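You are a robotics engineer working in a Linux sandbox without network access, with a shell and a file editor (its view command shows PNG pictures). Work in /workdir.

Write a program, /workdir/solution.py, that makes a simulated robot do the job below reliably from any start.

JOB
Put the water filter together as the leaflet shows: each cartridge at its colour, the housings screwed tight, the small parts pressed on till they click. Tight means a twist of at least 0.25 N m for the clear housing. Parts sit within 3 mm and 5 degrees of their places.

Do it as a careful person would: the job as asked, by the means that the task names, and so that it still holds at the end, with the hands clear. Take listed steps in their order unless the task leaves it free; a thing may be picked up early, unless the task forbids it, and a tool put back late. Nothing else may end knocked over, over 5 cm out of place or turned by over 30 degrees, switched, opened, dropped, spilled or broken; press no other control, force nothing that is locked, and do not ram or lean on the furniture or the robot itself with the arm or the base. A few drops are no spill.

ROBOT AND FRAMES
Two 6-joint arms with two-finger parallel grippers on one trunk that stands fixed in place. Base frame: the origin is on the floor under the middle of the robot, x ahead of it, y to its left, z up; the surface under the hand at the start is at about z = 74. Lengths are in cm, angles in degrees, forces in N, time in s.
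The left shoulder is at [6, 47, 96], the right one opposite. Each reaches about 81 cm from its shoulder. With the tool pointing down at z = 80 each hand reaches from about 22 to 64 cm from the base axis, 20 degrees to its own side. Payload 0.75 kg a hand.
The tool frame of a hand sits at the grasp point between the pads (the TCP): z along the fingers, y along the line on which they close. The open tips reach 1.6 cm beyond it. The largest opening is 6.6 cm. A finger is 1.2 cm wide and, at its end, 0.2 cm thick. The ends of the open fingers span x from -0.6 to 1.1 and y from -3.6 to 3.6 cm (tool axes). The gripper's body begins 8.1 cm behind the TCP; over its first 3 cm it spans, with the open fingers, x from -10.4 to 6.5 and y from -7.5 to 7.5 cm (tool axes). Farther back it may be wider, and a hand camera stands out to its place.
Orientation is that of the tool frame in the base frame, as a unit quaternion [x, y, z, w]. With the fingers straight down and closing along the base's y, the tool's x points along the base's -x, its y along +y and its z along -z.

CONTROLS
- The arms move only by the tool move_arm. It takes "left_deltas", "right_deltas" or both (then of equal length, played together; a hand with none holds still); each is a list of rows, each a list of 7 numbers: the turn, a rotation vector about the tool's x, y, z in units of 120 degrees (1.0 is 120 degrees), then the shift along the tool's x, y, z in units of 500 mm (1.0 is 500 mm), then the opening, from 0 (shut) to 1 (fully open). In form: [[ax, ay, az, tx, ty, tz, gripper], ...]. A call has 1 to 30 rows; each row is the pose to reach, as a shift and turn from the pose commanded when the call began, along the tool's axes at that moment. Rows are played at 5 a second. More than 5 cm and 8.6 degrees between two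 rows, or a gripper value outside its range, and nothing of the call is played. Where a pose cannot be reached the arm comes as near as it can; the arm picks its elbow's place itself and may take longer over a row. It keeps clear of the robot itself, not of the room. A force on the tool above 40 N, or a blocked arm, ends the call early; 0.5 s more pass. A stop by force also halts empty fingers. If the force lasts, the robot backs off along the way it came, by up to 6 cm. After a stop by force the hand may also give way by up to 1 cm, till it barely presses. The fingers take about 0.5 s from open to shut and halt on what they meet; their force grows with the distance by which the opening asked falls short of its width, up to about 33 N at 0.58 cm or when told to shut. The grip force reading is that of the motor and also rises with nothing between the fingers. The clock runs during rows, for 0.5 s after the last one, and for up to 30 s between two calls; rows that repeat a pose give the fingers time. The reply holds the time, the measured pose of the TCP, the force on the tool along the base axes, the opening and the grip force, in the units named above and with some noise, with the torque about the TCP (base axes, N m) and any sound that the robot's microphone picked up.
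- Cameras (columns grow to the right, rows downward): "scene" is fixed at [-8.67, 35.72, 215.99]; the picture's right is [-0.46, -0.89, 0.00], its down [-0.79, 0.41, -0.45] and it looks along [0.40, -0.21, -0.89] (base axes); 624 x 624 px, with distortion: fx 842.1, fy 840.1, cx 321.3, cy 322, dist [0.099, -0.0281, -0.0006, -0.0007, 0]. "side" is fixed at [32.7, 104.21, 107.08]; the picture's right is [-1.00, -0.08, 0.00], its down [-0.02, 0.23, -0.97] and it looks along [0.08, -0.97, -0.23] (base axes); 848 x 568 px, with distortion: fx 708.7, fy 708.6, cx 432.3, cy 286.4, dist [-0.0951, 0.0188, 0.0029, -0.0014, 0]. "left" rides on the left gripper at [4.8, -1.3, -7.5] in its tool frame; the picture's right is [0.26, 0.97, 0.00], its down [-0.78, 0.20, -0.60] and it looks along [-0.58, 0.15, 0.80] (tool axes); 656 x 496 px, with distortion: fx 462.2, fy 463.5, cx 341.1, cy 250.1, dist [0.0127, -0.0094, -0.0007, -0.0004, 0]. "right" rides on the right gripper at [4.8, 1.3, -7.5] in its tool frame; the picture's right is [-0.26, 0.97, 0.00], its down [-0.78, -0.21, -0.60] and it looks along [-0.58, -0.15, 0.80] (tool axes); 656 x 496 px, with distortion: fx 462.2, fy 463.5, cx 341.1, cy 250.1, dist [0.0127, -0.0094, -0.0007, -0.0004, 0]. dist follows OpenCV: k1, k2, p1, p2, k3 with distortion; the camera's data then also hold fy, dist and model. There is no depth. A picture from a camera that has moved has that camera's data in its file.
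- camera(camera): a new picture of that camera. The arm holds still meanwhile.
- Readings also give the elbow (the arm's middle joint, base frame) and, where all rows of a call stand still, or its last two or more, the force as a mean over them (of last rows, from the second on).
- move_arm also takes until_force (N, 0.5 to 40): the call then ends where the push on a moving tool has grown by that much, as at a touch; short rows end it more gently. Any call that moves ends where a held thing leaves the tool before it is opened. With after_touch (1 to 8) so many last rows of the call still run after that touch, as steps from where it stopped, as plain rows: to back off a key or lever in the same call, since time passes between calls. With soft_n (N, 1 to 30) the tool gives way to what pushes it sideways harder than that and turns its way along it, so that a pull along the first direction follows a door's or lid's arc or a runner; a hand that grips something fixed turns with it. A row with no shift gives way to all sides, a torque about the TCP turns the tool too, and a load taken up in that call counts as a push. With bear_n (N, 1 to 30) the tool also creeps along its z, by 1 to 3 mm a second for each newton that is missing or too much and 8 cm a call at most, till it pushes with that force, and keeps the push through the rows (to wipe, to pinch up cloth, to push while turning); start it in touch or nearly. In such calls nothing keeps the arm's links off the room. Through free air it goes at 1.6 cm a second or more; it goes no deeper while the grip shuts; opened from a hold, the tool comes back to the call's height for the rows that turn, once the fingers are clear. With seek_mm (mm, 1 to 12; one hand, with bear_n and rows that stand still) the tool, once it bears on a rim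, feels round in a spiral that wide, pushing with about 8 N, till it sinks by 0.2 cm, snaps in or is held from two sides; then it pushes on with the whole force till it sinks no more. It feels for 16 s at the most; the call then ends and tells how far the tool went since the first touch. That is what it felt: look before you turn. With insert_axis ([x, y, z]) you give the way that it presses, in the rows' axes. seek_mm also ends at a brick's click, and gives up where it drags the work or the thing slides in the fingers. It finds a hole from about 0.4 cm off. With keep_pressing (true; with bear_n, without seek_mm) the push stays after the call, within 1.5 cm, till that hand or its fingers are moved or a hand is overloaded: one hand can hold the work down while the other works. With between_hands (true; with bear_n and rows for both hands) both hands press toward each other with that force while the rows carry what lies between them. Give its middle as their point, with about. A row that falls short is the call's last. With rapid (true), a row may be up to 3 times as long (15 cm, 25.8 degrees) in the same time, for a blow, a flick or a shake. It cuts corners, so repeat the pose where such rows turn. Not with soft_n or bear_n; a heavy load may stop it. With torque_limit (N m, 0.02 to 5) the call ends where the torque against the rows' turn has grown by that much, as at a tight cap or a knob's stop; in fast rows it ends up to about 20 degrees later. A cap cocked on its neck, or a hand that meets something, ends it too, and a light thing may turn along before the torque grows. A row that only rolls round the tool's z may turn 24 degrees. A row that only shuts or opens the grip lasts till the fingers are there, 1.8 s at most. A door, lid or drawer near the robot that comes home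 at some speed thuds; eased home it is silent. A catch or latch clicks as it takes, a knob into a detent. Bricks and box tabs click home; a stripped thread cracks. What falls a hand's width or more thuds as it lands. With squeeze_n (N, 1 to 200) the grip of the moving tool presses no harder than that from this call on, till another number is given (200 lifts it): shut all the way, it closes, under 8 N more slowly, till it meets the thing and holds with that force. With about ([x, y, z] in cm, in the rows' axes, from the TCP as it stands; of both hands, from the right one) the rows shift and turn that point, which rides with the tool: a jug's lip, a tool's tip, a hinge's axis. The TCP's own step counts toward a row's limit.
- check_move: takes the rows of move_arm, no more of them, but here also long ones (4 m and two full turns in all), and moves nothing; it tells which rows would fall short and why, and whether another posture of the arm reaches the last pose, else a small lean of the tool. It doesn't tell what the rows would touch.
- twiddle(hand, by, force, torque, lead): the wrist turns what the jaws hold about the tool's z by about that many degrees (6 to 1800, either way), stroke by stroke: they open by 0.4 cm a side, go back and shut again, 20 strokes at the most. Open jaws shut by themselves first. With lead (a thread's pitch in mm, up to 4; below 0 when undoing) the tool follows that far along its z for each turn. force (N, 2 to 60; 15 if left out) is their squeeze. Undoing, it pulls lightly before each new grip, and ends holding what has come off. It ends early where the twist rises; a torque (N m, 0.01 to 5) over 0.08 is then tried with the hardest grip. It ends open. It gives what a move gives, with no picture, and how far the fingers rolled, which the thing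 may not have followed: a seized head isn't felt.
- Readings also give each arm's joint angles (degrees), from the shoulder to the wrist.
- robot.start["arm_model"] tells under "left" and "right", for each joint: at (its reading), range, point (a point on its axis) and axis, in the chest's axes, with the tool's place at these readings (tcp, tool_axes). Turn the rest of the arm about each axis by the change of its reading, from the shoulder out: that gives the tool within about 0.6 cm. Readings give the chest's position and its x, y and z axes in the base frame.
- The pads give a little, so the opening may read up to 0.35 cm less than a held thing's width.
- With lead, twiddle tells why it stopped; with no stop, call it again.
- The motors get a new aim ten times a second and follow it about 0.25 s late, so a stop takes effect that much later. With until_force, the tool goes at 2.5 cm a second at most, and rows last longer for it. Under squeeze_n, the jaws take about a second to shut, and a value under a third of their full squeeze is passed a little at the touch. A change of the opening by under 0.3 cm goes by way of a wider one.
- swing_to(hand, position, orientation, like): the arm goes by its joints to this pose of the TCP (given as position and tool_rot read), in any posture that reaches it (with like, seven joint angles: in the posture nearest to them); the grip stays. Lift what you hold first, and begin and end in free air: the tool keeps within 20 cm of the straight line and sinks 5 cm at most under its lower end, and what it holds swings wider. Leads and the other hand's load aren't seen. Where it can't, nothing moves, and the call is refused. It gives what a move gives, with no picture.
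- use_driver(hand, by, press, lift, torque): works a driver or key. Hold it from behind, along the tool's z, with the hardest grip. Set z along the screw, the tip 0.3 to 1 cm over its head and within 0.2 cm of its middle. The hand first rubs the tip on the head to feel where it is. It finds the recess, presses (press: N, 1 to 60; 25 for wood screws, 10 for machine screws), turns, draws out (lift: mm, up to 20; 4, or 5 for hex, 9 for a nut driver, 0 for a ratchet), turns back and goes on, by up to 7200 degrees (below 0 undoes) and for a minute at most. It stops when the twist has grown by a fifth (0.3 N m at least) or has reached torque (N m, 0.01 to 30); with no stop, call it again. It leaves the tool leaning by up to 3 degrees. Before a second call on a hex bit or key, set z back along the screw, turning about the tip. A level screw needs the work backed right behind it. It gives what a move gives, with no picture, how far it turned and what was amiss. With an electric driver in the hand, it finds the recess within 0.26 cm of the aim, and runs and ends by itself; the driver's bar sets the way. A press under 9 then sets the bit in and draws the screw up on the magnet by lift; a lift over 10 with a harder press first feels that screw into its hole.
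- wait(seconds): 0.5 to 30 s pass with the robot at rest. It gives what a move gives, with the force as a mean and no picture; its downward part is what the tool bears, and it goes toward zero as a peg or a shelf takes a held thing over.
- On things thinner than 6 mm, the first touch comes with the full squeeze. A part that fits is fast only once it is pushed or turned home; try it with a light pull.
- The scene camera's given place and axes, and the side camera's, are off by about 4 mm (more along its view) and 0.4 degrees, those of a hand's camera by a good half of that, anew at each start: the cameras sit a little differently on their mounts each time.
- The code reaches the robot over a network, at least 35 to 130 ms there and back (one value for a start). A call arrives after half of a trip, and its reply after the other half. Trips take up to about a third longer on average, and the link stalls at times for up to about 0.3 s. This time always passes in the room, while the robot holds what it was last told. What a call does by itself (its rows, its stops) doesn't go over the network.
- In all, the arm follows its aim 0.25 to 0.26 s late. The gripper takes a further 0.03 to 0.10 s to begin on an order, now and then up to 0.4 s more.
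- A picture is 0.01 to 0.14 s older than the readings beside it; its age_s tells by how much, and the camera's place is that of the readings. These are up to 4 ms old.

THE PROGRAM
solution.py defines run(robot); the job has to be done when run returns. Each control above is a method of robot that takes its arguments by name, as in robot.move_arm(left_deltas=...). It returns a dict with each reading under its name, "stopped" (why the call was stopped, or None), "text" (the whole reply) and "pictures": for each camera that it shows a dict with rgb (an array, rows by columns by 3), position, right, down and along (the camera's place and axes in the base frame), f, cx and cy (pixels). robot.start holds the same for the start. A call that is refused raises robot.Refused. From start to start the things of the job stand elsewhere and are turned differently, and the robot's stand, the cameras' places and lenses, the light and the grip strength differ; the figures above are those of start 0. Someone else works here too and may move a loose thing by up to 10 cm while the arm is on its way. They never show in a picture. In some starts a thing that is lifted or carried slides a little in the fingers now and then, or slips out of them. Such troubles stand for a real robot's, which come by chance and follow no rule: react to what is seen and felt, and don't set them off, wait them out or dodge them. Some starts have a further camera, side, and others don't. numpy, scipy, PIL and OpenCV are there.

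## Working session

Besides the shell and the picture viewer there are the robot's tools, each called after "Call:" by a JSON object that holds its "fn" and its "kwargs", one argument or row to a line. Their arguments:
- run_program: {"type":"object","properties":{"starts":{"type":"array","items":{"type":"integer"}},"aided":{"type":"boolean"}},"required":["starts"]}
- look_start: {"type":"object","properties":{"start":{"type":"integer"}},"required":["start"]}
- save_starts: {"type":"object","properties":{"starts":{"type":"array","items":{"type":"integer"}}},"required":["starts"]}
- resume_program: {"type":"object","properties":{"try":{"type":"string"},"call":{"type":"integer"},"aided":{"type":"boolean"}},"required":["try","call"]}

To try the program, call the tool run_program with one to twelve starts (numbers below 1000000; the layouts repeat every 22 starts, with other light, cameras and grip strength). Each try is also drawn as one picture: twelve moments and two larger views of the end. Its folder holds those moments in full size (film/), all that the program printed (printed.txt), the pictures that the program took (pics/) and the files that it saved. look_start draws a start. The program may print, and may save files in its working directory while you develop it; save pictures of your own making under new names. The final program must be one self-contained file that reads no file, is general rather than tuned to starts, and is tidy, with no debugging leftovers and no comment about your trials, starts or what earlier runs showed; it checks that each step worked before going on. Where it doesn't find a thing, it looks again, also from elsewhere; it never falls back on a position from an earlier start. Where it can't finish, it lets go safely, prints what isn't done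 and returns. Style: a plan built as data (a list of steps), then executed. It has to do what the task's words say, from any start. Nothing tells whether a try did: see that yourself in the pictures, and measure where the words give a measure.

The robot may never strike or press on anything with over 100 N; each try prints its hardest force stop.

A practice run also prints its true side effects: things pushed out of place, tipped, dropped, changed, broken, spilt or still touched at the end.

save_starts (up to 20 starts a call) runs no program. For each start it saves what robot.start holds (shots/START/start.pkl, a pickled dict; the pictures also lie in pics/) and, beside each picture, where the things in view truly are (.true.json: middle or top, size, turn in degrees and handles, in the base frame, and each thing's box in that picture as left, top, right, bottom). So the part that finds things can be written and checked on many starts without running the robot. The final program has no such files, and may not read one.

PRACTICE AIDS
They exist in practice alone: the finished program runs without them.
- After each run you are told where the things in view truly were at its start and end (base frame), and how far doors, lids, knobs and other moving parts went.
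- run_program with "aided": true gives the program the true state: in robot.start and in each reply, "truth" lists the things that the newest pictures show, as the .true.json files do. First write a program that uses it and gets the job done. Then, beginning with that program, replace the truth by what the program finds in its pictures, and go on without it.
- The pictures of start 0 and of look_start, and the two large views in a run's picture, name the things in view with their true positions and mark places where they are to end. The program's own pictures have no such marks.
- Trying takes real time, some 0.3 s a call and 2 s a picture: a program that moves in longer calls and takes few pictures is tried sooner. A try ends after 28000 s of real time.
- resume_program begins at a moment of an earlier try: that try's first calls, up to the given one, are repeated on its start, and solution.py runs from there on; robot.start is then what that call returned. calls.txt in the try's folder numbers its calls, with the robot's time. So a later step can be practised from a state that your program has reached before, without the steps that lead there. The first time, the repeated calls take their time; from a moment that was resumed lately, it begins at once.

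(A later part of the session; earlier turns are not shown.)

```bash
cd /workdir; cat src/d_calib.py src/e_shape.py src/f_parts.py
```

```text
# ---------------------------------------------------------------- hand cameras and calibration

# Cuts through a finger in the tool frame: z, from x, to x, and its inner and outer face beyond half the opening.
FINGER = np.array([[1.64, -0.19, 0.79, 0.0, 0.27], [-2.0, -1.44, 1.56, 0.34, 1.73],
                   [-3.6, -2.0, 2.1, 0.45, 2.4], [-4.8, -2.4, 2.8, 0.45, 2.9], [-8.1, -2.4, 2.8, 0.45, 3.0]])


def finger_corners(opening, side):
    """Corners of one finger in the tool frame, indexed by cut, edge (-x, +x) and face (inner, outer)."""
    return np.array([[[(x, side * (opening / 2 + y), cut[0]) for y in cut[3:]] for x in cut[1:3]] for cut in FINGER])


def moved_by(pose, x):
    """A pose shifted by x[:3] and turned by x[3:], both along its parent's axes."""
    return pose[0] + x[:3], rot_vec(x[3:6]) @ pose[1]


class HandCamera:
    """The camera on one gripper: where it is said to sit in the tool frame, and where it truly does."""

    def __init__(self, arm):
        self.arm = arm
        self.said = self.mount = self.white = None

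    def snap(self):
        view = View(self.arm.robot.camera(camera=self.arm.hand)["pictures"][self.arm.hand])
        view.opening, view.q, view.as_read = self.arm.opening, self.arm.q, (view.p, view.R)
        return view

    def look(self):
        view = self.snap()
        self.read_joints(view)
        self.place(view)
        return view

    def read_joints(self, view):
        """The joint readings at the moment of the picture."""
        R = view.as_read[1] @ self.said[1].T
        q = inverse(self.arm.hand, view.as_read[0] - R @ self.said[0], R)
        if np.abs(q - view.q).max() < 3:
            view.q = q

    def place(self, view):
        """Gives the view its true pose and masks the fingers."""
        p, R = view.tool = forward(self.arm.hand, view.q + self.arm.offset)
        view.p, view.R, view.white = p + R @ self.mount[0], R @ self.mount[1], self.white
        hidden = np.zeros(view.clear.shape, np.uint8)
        for side in (-1, 1):
            for front, back in itertools.pairwise(finger_corners(view.opening, side)):
                pixels = view.project(p + np.linspace(front, back, 5).reshape(-1, 3) @ R.T)
                cv2.fillConvexPoly(hidden, cv2.convexHull(pixels.round().astype(np.int32)), 1)
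        view.clear = 1 - cv2.dilate(hidden, np.ones((7, 7), np.uint8)).astype(np.float32)

    def find_fingers(self, views):
        """Finds the mount from the outline of the open fingers, which stands still while the room changes."""
        tools = [forward(self.arm.hand, view.q) for view in views]
        self.said = (np.mean([R.T @ (v.as_read[0] - p) for v, (p, R) in zip(views, tools)], 0),
                     Rotation.from_matrix([R.T @ v.as_read[1] for v, (_, R) in zip(views, tools)]).mean().as_matrix())
        view = copy.copy(views[0])
        self.white = view.white
        image = (np.mean([v.rgb for v in views], 0) / view.white).astype(np.float32)
        points, tangents = [], []
        for side in (-1, 1):
            c = finger_corners(view.opening, side)
            for a, b, low, high in ((c[0, 0, 0], c[0, 1, 0], 0.2, 0.8), (c[0, 0, 0], c[1, 0, 0], 0.06, 0.9),
                                    (c[0, 1, 1], c[1, 1, 1], 0.08, 0.7)):
                points += [a + (b - a) * t for t in np.linspace(low, high, 12)]
                tangents += [b - a] * 12
        points, tangents, x = np.array(points), np.array(tangents), np.zeros(6)

        def pixels_at(x):
            view.p, view.R = moved_by(self.said, x)
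            return view.project(points)

        for reach in (30, 16, 8, 4, 2):
            pixels_at(x)
            pixels, across = view.normals(points, tangents)
            found, weights = view.edges(pixels, across, reach, cv2.GaussianBlur(image, (0, 0), 1) * 0.5, False)
            x, information = refine(lambda x: ((pixels_at(x) - pixels) * across).sum(1) - found, weights * 0.5,
                                    x, np.zeros(6), np.repeat([0.2, 0.25], 3), reach / 2)
        self.mount = moved_by(self.said, x)
        return information


def track_features(views):
    """Spots seen in several views: for each sighting its view, its spot and its ray's slopes."""
    sift, slopes, looks = cv2.SIFT_create(1200, contrastThreshold=0.02), [], []
    for view in views:
        grey = cv2.cvtColor(view.rgb, cv2.COLOR_RGB2GRAY)
        grey = np.clip(grey * (230 / np.percentile(grey, 98)), 0, 255).astype(np.uint8)
        spots, look = sift.detectAndCompute(grey, cv2.erode(view.clear, np.ones((15, 15))).astype(np.uint8))
        slopes.append(view.slopes([s.pt for s in spots]) if spots else np.zeros((0, 2)))
        looks.append(np.sqrt(look / look.sum(1, keepdims=True)) if spots else np.zeros((0, 128)))
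    first = np.r_[0, np.cumsum([len(s) for s in slopes])]
    links = []
    for i, j in itertools.combinations([k for k, s in enumerate(slopes) if len(s) > 20], 2):
        gap = 2 - 2 * looks[i] @ looks[j].T
        nearest = np.partition(gap, 1, axis=1)
        a = np.flatnonzero(nearest[:, 0] < 0.55 * nearest[:, 1])
        b = gap[a].argmin(1)
        if len(a) >= 20:
            agree = cv2.findEssentialMat(slopes[i][a], slopes[j][b], np.eye(3), cv2.RANSAC, 0.999, 0.002)[1]
            links += list(np.c_[first[i] + a, first[j] + b][agree.ravel() > 0])
    graph = coo_matrix((np.ones(len(links)), np.array(links).T), shape=(first[-1],) * 2)
    spot = connected_components(graph, directed=False)[1]
    seen_by = np.repeat(np.arange(len(views)), np.diff(first))
    count = np.bincount(spot)
    keep = ((count >= 3) & (count == np.bincount(np.unique(np.c_[spot, seen_by], axis=0)[:, 0])))[spot]
    return seen_by[keep], np.unique(spot[keep], return_inverse=True)[1], np.vstack(slopes)[keep]


def sum_by(index, values):
    total = np.zeros((index.max() + 1, *values.shape[1:]))
    np.add.at(total, index, values)
    return total


def calibrate(cameras, tours):
    """Finds the joints' zero errors and the cameras' mounts with which all views agree.
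    Gives the spots that were seen, in the room, and the remaining miss in pixels."""
    prior = block_diag(*[block_diag(np.diag(1 / np.array([1, 1, 1, 4, 4, 4]) ** 2.0), camera.find_fingers(tour))
                         for camera, tour in zip(cameras, tours)])
    for camera, tour in zip(cameras, tours):
        for view in tour:
            camera.read_joints(view)
            camera.place(view)
    views = [view for tour in tours for view in tour]
    seen_by, spot, slopes = track_features(views)

    def poses(x):
        found = []
        for camera, tour, y in zip(cameras, tours, x.reshape(-1, 12)):
            at, turned = moved_by(camera.mount, y[6:])
            found += [(p + R @ at, R @ turned) for p, R in (forward(camera.arm.hand, v.q + y[:6]) for v in tour)]
        return (np.array(part)[seen_by] for part in zip(*found))

    x = np.zeros(len(prior))
    p, R = poses(x)
    d = np.einsum("nij,nj->ni", R, np.c_[slopes, np.ones(len(slopes))])
    away = np.eye(3) - d[:, :, None] * d[:, None] / (d ** 2).sum(1)[:, None, None]
    points = np.linalg.solve(sum_by(spot, away) + 1e-4 * np.eye(3), sum_by(spot, away @ p[..., None]))[..., 0]
    for round_ in range(12):
        p, R = poses(x)
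        c = np.einsum("nji,nj->ni", R, points[spot] - p)
        depth = np.maximum(c[:, 2:], 5)
        r = (c[:, :2] / depth - slopes) * 460
        w = 0.3 * (c[:, 2] > 8) / np.sqrt(1 + (norm(r) / max(0.7, 30 * 0.5 ** round_)) ** 2)
        D = np.concatenate([np.eye(2) / depth[..., None], -(c[:, :2] / depth ** 2)[..., None]], 2)
        D *= 460 * w[:, None, None]
        Jp = D @ R.transpose(0, 2, 1)
        Jx = D @ np.stack([np.einsum("nji,nj->ni", R2, points[spot] - p2) - c
                           for p2, R2 in (poses(x + 1e-3 * e) for e in np.eye(len(x)))], -1) / 1e-3
        JpT, rw = Jp.transpose(0, 2, 1), (r * w[:, None])[..., None]
        own = np.linalg.inv(sum_by(spot, JpT @ Jp) + 1e-3 * np.eye(3))
        mixed, pull = sum_by(spot, JpT @ Jx), sum_by(spot, JpT @ rw)
        S = np.einsum("nab,nac->bc", Jx, Jx) - np.einsum("nab,nac->bc", mixed, own @ mixed) + prior
        g = np.einsum("nab,nac->b", Jx, rw) - np.einsum("nab,nac->b", mixed, own @ pull) + prior @ x
        step = -np.linalg.solve(S, g)
        x, points = x + step, points - (own @ (pull + (mixed @ step)[..., None]))[..., 0]
    for camera, tour, y in zip(cameras, tours, x.reshape(-1, 12)):
        camera.arm.offset, camera.mount = y[:6], moved_by(camera.mount, y[6:])
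        for view in tour:
            camera.place(view)
    return points, np.median(norm(r))


# ---------------------------------------------------------------- shapes in pictures
# A shape is a list of tubes, a row each: one end (3), the other end (3), outer radius, inner radius,
# whether its ends show as edges, and whether it hides what is behind it.

def upright(low, high, outer, inner=0.0, at=(0.0, 0.0), ends=True, opaque=True):
    return [*at, low, *at, high, outer, inner, ends, opaque]


def placed(tubes, pose):
    p, R = pose
    return np.c_[p + tubes[:, :3] @ R.T, p + tubes[:, 3:6] @ R.T, tubes[:, 6:]]


def within(frame, pose):
    """A pose given in a frame, in that frame's parent."""
    return frame[0] + frame[1] @ pose[0], frame[1] @ pose[1]


def relative(frame, pose):
    return frame[1].T @ (pose[0] - frame[0]), frame[1].T @ pose[1]


def differ(a, b, shift, turn):
    """Whether two poses lie farther apart than this."""
    return bool(norm(a[0] - b[0]) > shift or norm(turn_of(a[1] @ b[1].T)) > turn)


def tool_for(pose, held):
    """The pose of the tool that gives a held part this pose."""
    R = pose[1] @ held[1].T
    return pose[0] - R @ held[0], R


def unit(v):
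    return v / (norm(v)[..., None] + 1e-12)


def circle(axis, count):
    """Unit vectors round an axis."""
    first = unit(np.cross(axis, [0.21, 0.97, 0.11]))
    a = np.linspace(0, 2 * np.pi, count, endpoint=False)[:, None]
    return np.cos(a) * first + np.sin(a) * np.cross(axis, first)


def grid(*ranges):
    """All combinations of values about zero, for ranges given as (half their width, step)."""
    marks = [np.arange(-int(half / step + 1e-6), int(half / step + 1e-6) + 1) * step for half, step in ranges]
    return np.stack(np.meshgrid(*marks, indexing="ij"), -1).reshape(-1, len(ranges))


def hidden(points, eye, tubes, skin=0.02):
    """Which points lie behind or in a tube as seen from the eye."""
    tubes = tubes[tubes[:, 9] > 0]
    axis, length = unit(tubes[:, 3:6] - tubes[:, :3]), norm(tubes[:, 3:6] - tubes[:, :3])
    start, way = points[:, None] - tubes[:, :3], (eye - points)[:, None]
    s_along, w_along = (start * axis).sum(-1), (way * axis).sum(-1) + 1e-9
    start, way = start - s_along[..., None] * axis, way - w_along[..., None] * axis
    ends = np.array([skin - s_along, length - skin - s_along]) / w_along
    speed = (way ** 2).sum(-1) + 1e-9
    nearest = -(start * way).sum(-1) / speed
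    gap = ((start + nearest[..., None] * way) ** 2).sum(-1)
    outer, inner = (np.sqrt(np.maximum(r ** 2 - gap, 0) / speed)
                    for r in (tubes[:, 6] - skin, (tubes[:, 7] + skin) * (tubes[:, 7] > 0)))
    enter = np.maximum(np.maximum(ends.min(0), nearest - outer), 0)
    leave = np.minimum(np.minimum(ends.max(0), nearest + outer), 1)
    return ((leave > enter) & ((enter < nearest - inner) | (leave > nearest + inner))).any(1)


def visible(view, points, tubes):
    seen = ((points - view.p) @ view.R[:, 2] > 2) & (view.sample(view.clear, view.project(points)) > 0.99)
    for some in np.array_split(np.flatnonzero(seen), 1 + seen.sum() // 1500):
        seen[some] = ~hidden(points[some], view.p, tubes)
    return seen


def outline(view, tubes, others, spacing=7):
    """Points on the edges of tubes that the view can see, and the edges' directions there."""
    points, tangents = [np.zeros((0, 3))], [np.zeros((0, 3))]
    for tube in tubes:
        a, b, outer, inner = tube[:3], tube[3:6], tube[6], tube[7]
        axis, to_eye = unit(b - a), view.p - (a + b) / 2
        per_cm = view.focal[0] / norm(to_eye) / spacing
        for radius in (outer, inner)[:int(tube[8]) * (1 + (inner > 0))]:
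            round_ = circle(axis, int(np.clip(6.3 * radius * per_cm, 10, 48)))
            if not tube[9]:  # of a clear tube only the contour of the top shows
                round_ = round_[(round_ @ (view.p - b) > radius) != (axis @ (view.p - b) > 0)]
            for end in (a, b) if tube[9] else (b,):
                points.append(end + radius * round_)
                tangents.append(np.cross(axis, round_))
        flat = to_eye - axis * (to_eye @ axis)
        if norm(flat) > outer * 1.05:
            lean = outer / norm(flat)
            count = int(np.clip(norm(b - a) * per_cm, 1, 16))
            spine = a + (b - a) * (np.arange(count)[:, None] + 0.5) / count
            for side in (-1, 1):
                points.append(spine + outer * (lean * unit(flat) + side * np.sqrt(1 - lean ** 2)
                                               * np.cross(axis, unit(flat))))
                tangents.append(np.tile(axis, (count, 1)))
    points, tangents = np.vstack(points), np.vstack(tangents)
    seen = visible(view, points, np.vstack([tubes, others]))
    return points[seen], tangents[seen]


def skin(tubes, inset=0.0):
    """Points spread over the outside of tubes, or that far inside them."""
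    points = []
    for tube in tubes:
        a, b, outer, inner = tube[:3], tube[3:6], tube[6], tube[7]
        round_ = circle(unit(b - a), int(np.clip(6 * outer, 5, 14)))
        count = int(np.ceil(norm(b - a) / 1.5))
        radius = max(outer - inset, (outer + inner) / 2)
        points += [a + (b - a) * (k + 0.5) / count + radius * round_ for k in range(count)]
        points += [end + (outer + inner) / 2 * round_[::2] for end in (a, b)]
    return np.vstack(points)


def edge_scores(view, tubes, others, shifts, blur):
    """How well the edges of the tubes lie on edges of the picture, for each of many shifts."""
    points, tangents = outline(view, tubes, others, 2.5 * blur)
    if len(points) < 5:
        return np.zeros(len(shifts))
    across = view.normals(points, tangents)[1]
    doubled = np.c_[across[:, 0] ** 2 - across[:, 1] ** 2, 2 * across[:, 0] * across[:, 1]]
    every = len(points) // 120 + 1
    pixels = view.project(points[::every] + shifts[:, None])
    low = np.clip(pixels.min((0, 1)).astype(int) - 12, 0, view.size - 2)
    high = np.clip(pixels.max((0, 1)).astype(int) + 12, low + 2, view.size)
    grain = cv2.GaussianBlur(view.grain[low[1]:high[1], low[0]:high[0]], (0, 0), blur)
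    return (view.sample(grain, pixels - low) * doubled[::every]).sum((1, 2)) / (pixels.shape[1] + 4)


def colour_scores(view, tubes, others, shifts, colour):
    """How much of the tubes has their colour in the picture, for each of many shifts; 0.5 where none shows."""
    points = skin(tubes, 0.2)
    points = points[visible(view, points, others)]
    points = points[::len(points) // 30 + 1]
    if len(points) < 3:
        return np.full(len(shifts), 0.5)
    return view.likeness(colour, view.project(points + shifts[:, None])).mean(1)


def fit_shape(tubes, pose, views, others, spread, reaches=(5, 3, 2), frames=None):
    """Adjusts a shape's pose to the edges in the views; also tells which share of its edge points fits.
    With frames, the pose is in a frame that stood elsewhere in each view, such as a tool's.
    A shape that is mostly clear goes by its tint alone."""
    x, spread, tinted = np.zeros(6), np.array(spread, float), tubes[:, 9].mean() < 0.3
    frames = frames or [ORIGIN] * len(views)
    for reach in reaches:
        marks = []
        for view, frame in zip(views, frames):
            p, R = within(frame, moved_by(pose, x))
            points, tangents = outline(view, placed(tubes, (p, R)), others)
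            if len(points):
                pixels, across = view.normals(points, tangents)
                found, weights = view.edges(pixels, across, reach, view.tints if tinted else view.tones)
                marks.append((view, frame, (points - p) @ R, pixels + across * found[:, None], across, weights))
        if not marks:
            return pose, 0.0

        def misses(x):
            return np.concatenate([((view.project(p + points @ R.T) - pixels) * across).sum(1)
                                   for view, frame, points, pixels, across, _ in marks
                                   for p, R in [within(frame, moved_by(pose, x))]])

        weights = np.concatenate([mark[-1] for mark in marks])
        x, _ = refine(misses, weights * 0.3, x, np.zeros(6), spread, reach * 0.6)
    return moved_by(pose, x), float((weights * (np.abs(misses(x)) < 1.2)).sum() / (len(weights) + 12))


# ---------------------------------------------------------------- the filter
# A part's origin is the middle of its underside; the base's is the middle of its top, with x along it.

BASE_SIZE = np.array([35.0, 14.0, 3.6])
SOCKETS = [(-12.0, 2.5), (-3.5, 2.5), (5.0, 2.5)]
PATCH = (-2.4, -4.0)  # a socket's colour patch, from its middle
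POSTS = {"elbow": (-15.0, -4.6), "drain cap": (0.8, -4.8), "spout": (13.5, 3.0), "knob": (13.5, -4.0)}
BASE_SHAPE = np.array(
    [upright(0, 1.37, 2.35, 2.0, at) for at in SOCKETS]
    + [upright(0.2, 1.5, 0.48, 0, at, ends=False) for at in SOCKETS]
    + [upright(0, 1.1, radius, 0, at) for at, radius in zip(POSTS.values(), (0.46, 0.39, 0.57, 0.33))])
SWAN_NECK = [(x, 0, z) for x, z in ((0, 3.9), (0, 12.35), (0.3, 13.75), (1.4, 14.65), (3, 15.05), (4.65, 14.85),
                                    (5.75, 14.25), (6, 13.1), (6, 11.6))]
SHAPES = {name: np.array(tubes, float) for name, tubes in {
    "seal": [upright(0, 0.38, 2.93, 2.42)],
    "cartridge": [upright(0, 7.8, 1.95, 0.66)],
    "end cap": [upright(0, 0.85, 0.55), upright(0.85, 1.15, 1.7), upright(1.15, 2.28, 0.87)],
    "housing": [upright(0, 1.5, 2.87, 2.4), upright(1.5, 9.25, 2.78, ends=False, opaque=False),
                upright(1.5, 9.3, 2.42, opaque=False), upright(9.5, 9.7, 2.32, opaque=False)],
    "drain cap": [upright(0, 1.98, 0.97), upright(1.98, 2.16, 0.78)],
    "elbow": [upright(0, 2.79, 1.17), upright(2.79, 3.08, 0.9), [1.1, 0, 2.19, 2.4, 0, 2.19, 0.43, 0, 1, 1]],
    "spout": [upright(1.385, 3.4, 1.8), upright(0, 1.335, 1.8), upright(3.4, 3.6, 1.3, ends=False),
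              upright(3.6, 3.8, 0.85, ends=False)]
    + [[*a, *b, 0.39, 0, 0, 1] for a, b in itertools.pairwise(SWAN_NECK)],
    "knob": [upright(0, 2.15, 1.46), upright(2.15, 2.47, 1.15)],
    "post": [upright(0, 1.1, 0.45)]}.items()}
NOTHING = np.zeros((0, 10))
RACK_HEIGHT, CLUTTER_HEIGHT = 1.6, 11.0

# Colours as ranges of View.hues.
COLOURS = {name: np.array(hues).T for name, hues in {
    "red": [(0.55, 1.4), (-0.45, 0.0), (-1.8, 0.3)],
    "orange": [(0.42, 0.8), (-0.8, -0.36), (-1.4, 0.3)],
    "yellow": [(0.1, 0.45), (-1.8, -0.7), (-1.2, 0.3)],
    "green": [(-0.9, -0.35), (-0.7, -0.2), (-1.7, 0.2)],
    "blue": [(-1.0, -0.28), (0.38, 1.1), (-1.7, 0.3)],
    "clear": [(-0.4, -0.04), (-0.08, 0.4), (-1.5, -0.3)],
    "black": [(-0.1, 0.12), (-0.16, 0.14), (-2.8, -1.0)],
    "white": [(-0.04, 0.09), (-0.14, 0.06), (-0.7, 0.3)],
    "chrome": [(-0.1, 0.07), (-0.13, 0.12), (-2.5, 0.5)],
    "wood": [(0.15, 0.27), (-0.42, -0.24), (-0.55, 0.1)],
    "brown": [(0.15, 0.36), (-0.24, -0.1), (-2.0, -0.66)]}.items()}
WOOD = np.array([0.83, 0.685, 0.515])  # the table against the white of the base
PARTS = ([("seal", "red")] * 3 + [("cartridge", colour) for colour in ("orange", "black", "white")]
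         + [("housing", "clear")] * 3 + [("end cap", "blue")] * 3
         + [("drain cap", "yellow"), ("elbow", "green"), ("knob", "black"), ("spout", "chrome")])
POINTED = ("elbow", "spout")  # the kinds that are not round
FLAT_TOPPED = ("end cap", "housing", "drain cap", "elbow", "knob")  # those that can stand upside down

# For each kind the heights over the base at which it ends, at which it is let go, and of the lip it must clear.
Seat = collections.namedtuple("Seat", "end leave lip")
SEATS = {"seal": Seat(0.0, 0.0, 1.37), "cartridge": Seat(0.0, 0.0, 1.5), "end cap": Seat(6.95, 6.95, 7.8),
         "housing": Seat(0.4, 1.4, 9.25), **dict.fromkeys(POSTS, Seat(0.0, 0.0, 1.1))}
THREAD_PITCH = 0.33
Step = collections.namedtuple("Step", "kind colour at yaw")


class Part:
    def __init__(self, kind, colour):
        self.kind, self.colour, self.shape = kind, colour, SHAPES[kind]
        self.name = f"{colour} {kind}"
        self.pose = None  # in the room while it is loose and known
        self.seat = self.step = None  # its pose on the base and its step of the plan, once it is fitted
        self.strayed = False  # whether it has been lost and found again since it was last held
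        self.missed_at = []  # where it seemed to be but was not
        self.snags = 0.0  # added costs of the arms and holds with which there was trouble

    def lose(self):
        self.pose = None
        return Trouble(f"the {self.name} is not where it was")


def resting(shape, R, at, floor):
    """The pose in which a shape with this turn rests on a floor, its middle over a spot."""
    tubes = placed(shape, (np.zeros(3), R))
    slope = norm(unit(tubes[:, 3:6] - tubes[:, :3])[:, :2])
    lowest = (np.minimum(tubes[:, 2], tubes[:, 5]) - tubes[:, 6] * slope).min()
    return np.r_[np.asarray(at)[:2] - middle(shape, (np.zeros(3), R))[:2], floor - lowest], R


def upside_down(shape, pose):
    return pose[0] + pose[1][:, 2] * shape[:, 5].max(), pose[1] @ rot_vec([180, 0, 0])


def middle(shape, pose):
    return pose[0] + pose[1][:, 2] * shape[:, 5].max() / 2
```

```bash
cd /workdir; cat src/h_room.py src/i_plan.py
```

```text
# ---------------------------------------------------------------- the room

PLATFORM = [9, 0, 83] + grid((8, 2), (58, 2), (0, 1))  # the top of what the arms stand on


def shell(tubes, step=0.8):
    """Points all over the outside of tubes."""
    points = [np.zeros((0, 3))]
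    for tube in tubes:
        a, b, outer = tube[:3], tube[3:6], tube[6]
        ring = outer * circle(unit(b - a), int(4 + 6.3 * outer / step))
        points += [centre + ring for centre in np.linspace(a, b, 2 + int(norm(b - a) / step))]
        points += [end + ring[::2] / 2 for end in (a, b) if not tube[7]]
    return np.vstack(points)


def patches(spots, least):
    """Those of the spots that lie together with at least so many others."""
    tree = cKDTree(spots)
    patch = connected_components(tree.sparse_distance_matrix(tree, 0.7, output_type="coo_matrix"))[1]
    return spots[np.bincount(patch)[patch] >= least]


def arm_tubes(arm):
    """Tubes that cover an arm in a picture."""
    p, R, points, _ = chain(arm.hand, arm.q + arm.offset)
    gripper = [((0, 0, -23), (0, 0, 0), 4), ((0, -8, -9.5), (0, 8, -9.5), 3.5), ((7, 0, -10), (-12, 0, -12), 3)]
    links = [(points[0] - 20 * UP, points[0], 8), (points[0], points[2], 5), (points[2], points[3], 5)]
    links += [(p + R @ a, p + R @ b, radius) for a, b, radius in gripper]
    return np.array([[*a, *b, radius, 0, 0, 1] for a, b, radius in links])


class Room:
    """What is known of the table: the base, the parts on and round it, and the things that must stay put."""

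    def __init__(self, base, leaflet):
        self.base, self.leaflet, self.floor = base, leaflet, base[0][2] - BASE_SIZE[2]
        self.parts = [Part(*kind) for kind in PARTS]
        foot, R, (width, length) = leaflet
        sheet = foot + (grid((width / 2, 1.2), (length / 2, 1.2), (0, 1)) + [0, length / 2, 0]) @ R.T
        self.fixed = np.vstack([sheet, PLATFORM])

    def loose(self):
        return [part for part in self.parts if part.pose is not None]

    def put(self, part, pose, strayed=False):
        """Notes where a loose part is; what was taken for something tall at that spot was the part itself."""
        part.pose, part.strayed = pose, strayed
        self.fixed = self.fixed[cKDTree(shell(placed(part.shape, pose))[:, :2]).query(self.fixed[:, :2])[0] > 0.7]

    def astray(self, part):
        """Whether a loose part is toppled, or on or against the base."""
        return bool(part.pose[1][2, 2] < 0.999 or beyond_base(self.base, part.pose[0]) < part.shape[:, 6].max())

    def filter_shape(self, without=()):
        """The base with the parts fitted so far, in its own frame."""
        return np.vstack([BASE_SHAPE] + [placed(part.shape, part.seat)
                                         for part in self.parts if part.seat and part not in without])

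    def loose_tubes(self, without=()):
        return np.vstack([NOTHING] + [placed(part.shape, part.pose) for part in self.loose() if part not in without])

    def tubes(self, without=()):
        return np.vstack([placed(self.filter_shape(without), self.base), self.loose_tubes(without)])

    def points(self, without=()):
        """Points on everything that stands on the table."""
        box = grid(*[(half, half / round(half / 0.9)) for half in BASE_SIZE / 2])
        box = box[(np.abs(box[:, :2]) > BASE_SIZE[:2] / 2 - 0.1).any(1) | (box[:, 2] > BASE_SIZE[2] / 2 - 0.1)]
        return np.vstack([self.fixed, self.base[0] + (box - UP * BASE_SIZE[2] / 2) @ self.base[1].T,
                          shell(self.tubes(without))])

    def seat(self, step):
        """The pose on the base in which the part of a step is let go; an end cap goes by its cartridge."""
        under = [part.seat for part in self.parts
                 if step.kind == "end cap" and part.kind == "cartridge" and part.seat and part.step.at == step.at]
        foot = under[0] if under else (np.r_[step.at, 0], np.eye(3))
        return foot[0] + SEATS[step.kind].leave * foot[1][:, 2], rot_z(step.yaw)

    def open_table(self, step, margin):
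        """Spots of the table, less those under the base or the leaflet or within `margin` of them."""
        spots, (foot, R, (width, _)) = table_spots(step, z=self.floor), self.leaflet
        local = (spots - foot) @ R
        covered = (np.abs(local[:, 0]) < width / 2 + margin) & (local[:, 2] < margin)
        return spots[~covered & (beyond_base(self.base, spots) > margin)]

    def search(self, part, view, witnesses, others, toppled=False):
        """The most likely resting pose of a part and its score: sought in one view, judged also by the others."""
        table = self.open_table(0.35, 0.5)
        floors = [table + UP * RACK_HEIGHT * (part.kind == "seal" and not toppled)]
        if toppled:
            floors.append(self.base[0] + grid(*[(half, 0.35) for half in BASE_SIZE[:2] / 2], (0, 1)) @ self.base[1].T)
        taken = cKDTree(shell(self.tubes([part]))[:, :2])
        clutter = cKDTree(self.fixed[self.fixed[:, 2] > self.floor + 3, :2])
        others, found = np.vstack([others, self.tubes([part])]), []
        if part.colour == "chrome":
            view = without_known(view, shell(others))
        for spots in floors:
            spots = spots[(reach_to(spots) < 81) & (toppled | (spots[:, 0] > 23) & (np.abs(spots[:, 1]) < 58))]
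            for spot in part.missed_at:
                spots = spots[norm((spots - spot)[:, :2]) > 2.7]
            found += sightings(part, view, spots[taken.query(spots[:, :2])[0] > 0.7], stances(part.kind, toppled))
        judged = [(0.0, None)]
        for score, pose in sorted(found, key=lambda item: -item[0])[:8]:
            if score < 0.6 * judged[0][0] or self.overlaps(part, pose) or shown(part, pose, view, others) < 0.2:
                continue
            seen = [v for v in witnesses if shown(part, pose, v, others) > 0.45]
            if len(seen) > 1:
                seen = sorted(seen, key=lambda v: norm(v.p - pose[0]))[:5]
                yaws = {"elbow": range(0, 360, 20), "spout": (-15, 0, 15)}.get(part.kind, [0])
                second, better = best_near(part, [(pose[0], rot_z(yaw) @ pose[1]) for yaw in yaws], seen, others, 1.0)
                score, pose = (score + second) / 2, better if second > 0.2 else pose
            score *= 0.65 if witnesses and len(seen) < 2 else 1
            judged.append((score * (0.5 if clutter.query(middle(part.shape, pose)[:2])[0] < 0.7 else 1), pose))
            judged.sort(key=lambda item: -item[0])
        return judged[0]

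    def presence(self, part, view, covers, least):
        """How much of a loose part's colour a view shows at its place; 1 if less than this share is in sight."""
        others, shifts = np.vstack([covers, self.tubes([part])]), grid((0.6, 0.3), (0.6, 0.3), (0, 1))
        if shown(part, part.pose, view, others) < least:
            return 1.0
        return colour_scores(view, placed(part.shape, part.pose), others, shifts, COLOURS[part.colour]).max()

    def gone(self, view, covers):
        return [part for part in self.loose() if self.presence(part, view, covers, 0.6) < 0.3]

    def base_has_moved(self, view, covers):
        """Whether the view shows the table where the rim of the base should be."""
        rim = grid((16.5, 0.75), (6, 0.75), (0, 1))
        rim = self.base[0] + rim[(np.abs(rim[:, :2]) > [16.4, 5.9]).any(1)] @ self.base[1].T
        rim = rim[visible(view, rim, np.vstack([covers, self.tubes()]))]
        return int((view.likeness(COLOURS["wood"], view.project(rim)) > 0.5).sum()) > 8 if len(rim) else False

    def overlaps(self, part, pose):
        """Whether the part would share its place with another one."""
        own = placed(part.shape, pose)
        return any(norm((middle(part.shape, pose) - middle(other.shape, other.pose))[:2])
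                   < 0.8 * (own[:, 6].max() + other.shape[:, 6].max()) for other in self.loose() if other is not part)

    def map_clutter(self, view, arms, witnesses):
        """Marks what else stands on the table, from a view from above in which tubes cover the arms:
        brown things are low, and other spots where no view shows wood are taken to be tall."""
        spots, solid = self.open_table(0.6, 1.0), self.tubes()
        solid[:, 6:] = solid[:, 6:] * [1, 0, 0, 0] + [0.6, 0, 0, 1]
        solid[:, 2] -= 0.5
        spots = spots[visible(view, spots, np.vstack([solid, arms]))]
        pixels = view.project(spots + 0.7 * UP)
        wood = sum(v.sample(cv2.erode(v.likeness(COLOURS["wood"]) * v.clear, np.ones((3, 3))), v.project(spots)) > 0.5
                   for v in witnesses)
        low = spots[view.likeness(COLOURS["brown"], pixels) > 0.5]
        tall = spots[(view.sample(view.hues, pixels)[:, 0] < 0.07) & (wood < 2)]
        low, tall = patches(low, 40), patches(tall, 4)
        columns = np.unique(tall[:, :2].round(), axis=0) @ np.eye(2, 3) + UP * self.floor
        ribs = shell(self.rack_ribs())
        low[:, 2] += np.where(cKDTree(np.vstack([ribs, PLATFORM])).query(low)[0] < 4, 0.5, 0.95)
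        self.fixed = np.vstack([self.fixed, ribs, low]
                               + [columns + UP * z for z in np.linspace(0.5, CLUTTER_HEIGHT, 8)])

    def rack_ribs(self):
        """The ribs on which the seals lie; they run across the row of seals."""
        seals = np.array([part.pose[0] for part in self.loose() if part.kind == "seal"])
        if len(seals) < 2:
            return NOTHING
        along = np.linalg.svd((seals - seals.mean(0)) * [1, 1, 0])[2][0]
        return np.array([[*middle_ - 3.8 * np.cross(UP, along), *middle_ + 3.8 * np.cross(UP, along), 0.25, 0, 0, 1]
                         for seal in seals for middle_ in seal - 0.25 * UP + np.outer([-1.5, 1.5], along)])


# ---------------------------------------------------------------- keeping clear

def box_gap(*beyond):
    """The distance from a box, given how far points lie beyond each pair of its faces."""
    return np.sqrt(sum(np.maximum(d, 0) ** 2 for d in beyond)) + np.minimum(functools.reduce(np.maximum, beyond), 0)


def tube_gap(points, tubes):
    axis, length = unit(tubes[:, 3:6] - tubes[:, :3]), norm(tubes[:, 3:6] - tubes[:, :3])
    along = points @ axis.T - (tubes[:, :3] * axis).sum(1)
    apart = (points ** 2).sum(1)[:, None] - 2 * points @ tubes[:, :3].T + (tubes[:, :3] ** 2).sum(1)
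    radial = np.sqrt(np.maximum(apart - along ** 2, 0))
    return box_gap(radial - tubes[:, 6], np.abs(along - length / 2) - length / 2).min(initial=9)


def finger_gap(points, opening):
    """The least distance of points in the tool frame from the fingers."""
    x, y, z = points[(np.abs(points - [0, 0, -3]) < [6, 9.5, 8]).all(1)].T
    low, high, inner, outer = (np.interp(-z, -FINGER[:, 0], FINGER[:, k]) for k in range(1, 5))
    side = np.abs(y) - opening / 2
    return box_gap(np.maximum(low - x, x - high), np.maximum(inner - side, side - outer),
                   np.maximum(z - FINGER[0, 0], FINGER[-1, 0] - z)).min(initial=9)


def body_gap(points, hand):
    """The least distance of points in the tool frame from the rail, the bracket, the wrist and the camera."""
    x, y, z = points[(np.abs(points - [-2, 0, -15]) < [13, 11, 12]).all(1)].T
    y = y if hand == "right" else -y
    return min(gap.min(initial=9) for gap in (
        box_gap(np.abs(x) - np.interp(np.abs(y), [3, 7.5], [3.3, 2.2]), np.abs(y) - 7.5, np.abs(z + 9.6) - 1.5),
        box_gap(np.abs(x + 7) - 4, np.abs(y) - 2.2, np.abs(z + 11.75) - 2.25),
        box_gap(np.hypot(x, y) - 3.5, np.abs(z + 16.5) - 7),
        np.sqrt((x - 5.4) ** 2 + (y - 1.45) ** 2 + np.maximum(z + 8.3, 0) ** 2 + np.minimum(z + 11, 0) ** 2) - 1.4))


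BODY_CORNERS = np.array([(x, side * y, z) for side in (-1, 1) for x, y, z in (
    (6.6, 2.0, -7.4), (6.8, 2.0, -11), (2.2, 7.5, -8.1), (-2.2, 7.5, -8.1), (-11, 2.2, -9.5), (-11, 2.2, -14))])


def heights(p, R, opening):
    """The lowest point of the fingers and of the gripper's body, for a pose or for a stack of poses."""
    fingers = np.array([finger_corners(opening, side) for side in (-1, 1)]).reshape(-1, 3)
    return [p[..., 2] + (R[..., 2, :] @ corners.T).min(-1) for corners in (fingers, BODY_CORNERS)]


def forearm(hand, q):
    points = chain(hand, q)[2]
    return np.array([[*points[2], *points[3], 3.5, 0, 0, 1]])


def clearance(arm, q, points, floor, opening, load):
    """How far the arm, with the tubes that it carries, is from the points and the table in this posture."""
    p, R = forward(arm.hand, q + arm.offset)
    local, carried = (points - p) @ R, placed(load, (p, R))
    near = local[norm(local) < 19]
    slope = norm(unit(carried[:, 3:6] - carried[:, :3])[:, :2])
    lowest = (np.minimum(carried[:, 2], carried[:, 5]) - carried[:, 6] * slope).min(initial=200)
    return min(finger_gap(near, opening), body_gap(local, arm.hand), tube_gap(near, load),
               tube_gap(points[points[:, 2] > floor + 8], forearm(arm.hand, q + arm.offset)),
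               min(lowest, *heights(p, R, opening)) - floor)


def raised(arm, q, level, back=0):
    """A posture with the tool turned the same way, but back along its fingers and at this height at least;
    it is drawn in as far as need be."""
    p, R = forward(arm.hand, q + arm.offset)
    p = p - back * R[:, 2]
    inward = unit((shoulder(arm.hand) - p) * [1, 1, 0])
    poses = ((p + max(level - p[2], 0) * UP + drawn * inward, R) for drawn in range(24))
    return next((found for found in itertools.starmap(arm.solve, poses) if found is not None), q)


def route(arm, goal, points, floor, load):
    """Joint readings that lead to the goal, as low as the things on the table allow."""
    def gaps(path):
        return np.array([clearance(arm, q, points, floor, arm.opening, load) for q in path])

    ends, best = np.minimum(gaps([arm.q, goal]), 3), (np.inf,)
    for level, back in itertools.product((0, 85, 90, 95, 101, 107, 113), (0, 7)):
        stops = [arm.q, raised(arm, arm.q, 0, back), raised(arm, arm.q, level, back),
                 raised(arm, goal, level, back), raised(arm, goal, 0, back), goal]
        legs = [(a, b) for a, b in itertools.pairwise(stops) if np.abs(b - a).max() > 0.05] or [(arm.q, goal)]
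        fine = [q for a, b in legs for q in arm.arc(a, b, 2.0, 7.0)]
        steps = np.arange(1, len(fine) + 1)
        wanted = np.minimum(np.minimum(ends[0] + 0.4 * steps, ends[1] + 0.4 * steps[::-1]) - 0.5, 2.8)
        best = min(best, (max((wanted - gaps(fine)).max(), 0), level, legs), key=lambda item: item[0])
        if best[0] == 0:
            break
    if best[0] > 1.6:
        raise Trouble("there is no clear way")
    return [q for a, b in best[2] for q in arm.arc(a, b) + [b]][:-1]


# ---------------------------------------------------------------- choosing grasps

# Ways to hold each part: the height on it, its width there, the spot of the pads (x, z), and a cost.
GRIPS = {"seal": [(0.19, 5.86, 0.35, 1.0, 0), (0.19, 5.86, 0.66, 1.45, 3)],
         "cartridge": [(5.2, 3.9, 0.3, 0.6, 0), (6.5, 3.9, 0.3, 1.1, 2)],
         "end cap": [(1.95, 1.74, 0.42, 1.25, 0), (1.0, 3.4, 0.3, 1.0, 4)],
         "housing": [(7.2, 5.56, 0.3, 0.6, 0), (8.5, 5.56, 0.3, 0.9, 1)],
         "drain cap": [(1.3, 1.94, 0.3, 1.0, 0), (1.7, 1.94, 0.42, 1.3, 1)],
         "elbow": [(1.8, 2.34, 0.3, 0.9, 0), (2.3, 2.34, 0.42, 1.25, 1)],
         "spout": [(5.4, 0.8, 0.3, 0.6, 0), (2.3, 3.6, 0.3, 0.9, 1), (9.0, 0.8, 0.3, 0.6, 5)],
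         "knob": [(1.5, 2.92, 0.3, 0.9, 0)],
         "post": [(0.55, 0.9, 0.42, 1.25, 0)]}
TILTS = (0, 10, 18, 26, 34, 41, 48, 55, 61, 72, 90, 125, -50)
SPINS = np.arange(0, 360, 10)
TO_PICK, TO_LEAVE = 2.4, 1.2  # how much wider than the part the fingers open
LIFT = 3.5  # how far a part goes straight up from the table
REGRASP = 5.0  # the cost of setting a part down and taking it anew


class Hold:
    """One way to hold a kind of part: the tool's poses in the part's frame, one for each spin round its axis."""

    def __init__(self, kind, grip, tilt):
        self.height, self.width, x, z, cost = grip
        self.kind, self.pad, self.tilt = kind, np.array([x, 0, z]), tilt
        self.R = np.array([tool_rot(spin, tilt) for spin in SPINS])
        self.p = self.height * UP - self.R @ self.pad
        own = shell(SHAPES[kind], 0.3)
        wider = own[(norm(own[:, :2]) > self.width / 2 + 0.15)]
        self.cost = np.full(len(SPINS), cost + min(((tilt - 28) / 24) ** 2, 3.0))
        for k, (p, R) in enumerate(zip(self.p, self.R)):
            fingers = min(finger_gap((wider - p) @ R + [0, 0, back], opening)
                          for back, opening in ((0, self.width), (2, self.opening(TO_LEAVE)), (4, FULL_OPENING)))
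            body = body_gap((own - p) @ R, "right")
            self.cost[k] += cramp(min(5 * fingers, body)) / 2

    def opening(self, more):
        return min(self.width + more, FULL_OPENING)

    def under(self, tool, pose):
        """How far the fingertips stand out under a seal in this pose, for the tool's pose or poses."""
        return np.maximum(pose[0][2] - heights(*tool, self.width)[0], 0) * (self.kind == "seal")

    def letting_go(self, tool, pose):
        """The tool's pose or poses, raised till the fingertips are level with this pose of a seal."""
        return tool[0] + np.multiply.outer(self.under(tool, pose), UP), tool[1]


@functools.cache
def holds(kind):
    return [Hold(kind, grip, tilt) for grip in GRIPS[kind] for tilt in TILTS]


def cramp(gap):
    return 6 * max(1 - gap / 2.5, 0) ** 2 if gap > 0.25 else np.inf


def stand_costs(arm, hold, p, R, points, room, rise, more, enough=None, anywhere=False):
    """The cost of each of several tool poses at which a part is taken or left. The tool goes `rise` straight up
    with the part, and back along its fingers without it. Only the `enough` easiest poses that work are judged.
    With `anywhere`, the arm's reach is left out of account."""
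    opening, floor = hold.opening(more), room.floor
    ground = np.where(beyond_base(room.base, p) < 0, room.base[0][2], floor)
    moves = [(p, opening), (p - 4 * R[:, :, 2], opening), (p + rise * UP, hold.width)]
    q = np.array([inverse(arm.hand, at, R) - arm.offset for at, _ in moves])
    tips, body = heights(p, R, opening)
    cost = np.where((tips > ground - 0.2) & (body > floor + 0.5), 0.0 if anywhere else strain(q).max(0), np.inf)
    worked = 0
    for k in np.argsort(cost)[:np.isfinite(cost).sum()]:
        if worked == enough:
            cost[k] = np.inf
            continue
        above = points[points[:, 2] > min(tips[k], body[k] - 2.5) - 0.03]
        beside = above[:, 2] > max(tips[k] - 0.03, ground[k] + 0.01)
        link = NOTHING if anywhere else forearm(arm.hand, q[0, k] + arm.offset)
        gap = min(body[k] - floor, tube_gap(above[above[:, 2] > floor + 8], link))
        for at, width in moves:
            if gap > 0.25:
                local = (above - at[k]) @ R[k]
                gap = min(gap, 2.5 * finger_gap(local[beside], width), body_gap(local, arm.hand))
        cost[k] += cramp(gap)
        worked += gap > 1.8
    return cost


def nearby(points, pose):
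    return points[norm((points - pose[0])[:, :2]) < 32]


def all_stands(arms, kind, room, pose, points, rise, more, leaving=False, every=False):
    """The costs of taking or leaving a part in this pose, by arm, hold and spin."""
    points, enough = nearby(points, pose), None if every or kind in POINTED else 2
    costs = np.full((len(arms), len(holds(kind)), len(SPINS)), np.inf)
    for (i, arm), (j, hold) in itertools.product(enumerate(arms), enumerate(holds(kind))):
        if np.isfinite(hold.cost).any():
            tool = pose[0] + hold.p @ pose[1].T, pose[1] @ hold.R
            costs[i, j] = stand_costs(arm, hold, *(hold.letting_go(tool, pose) if leaving else tool),
                                      points, room, rise, more, enough)
    return costs
```

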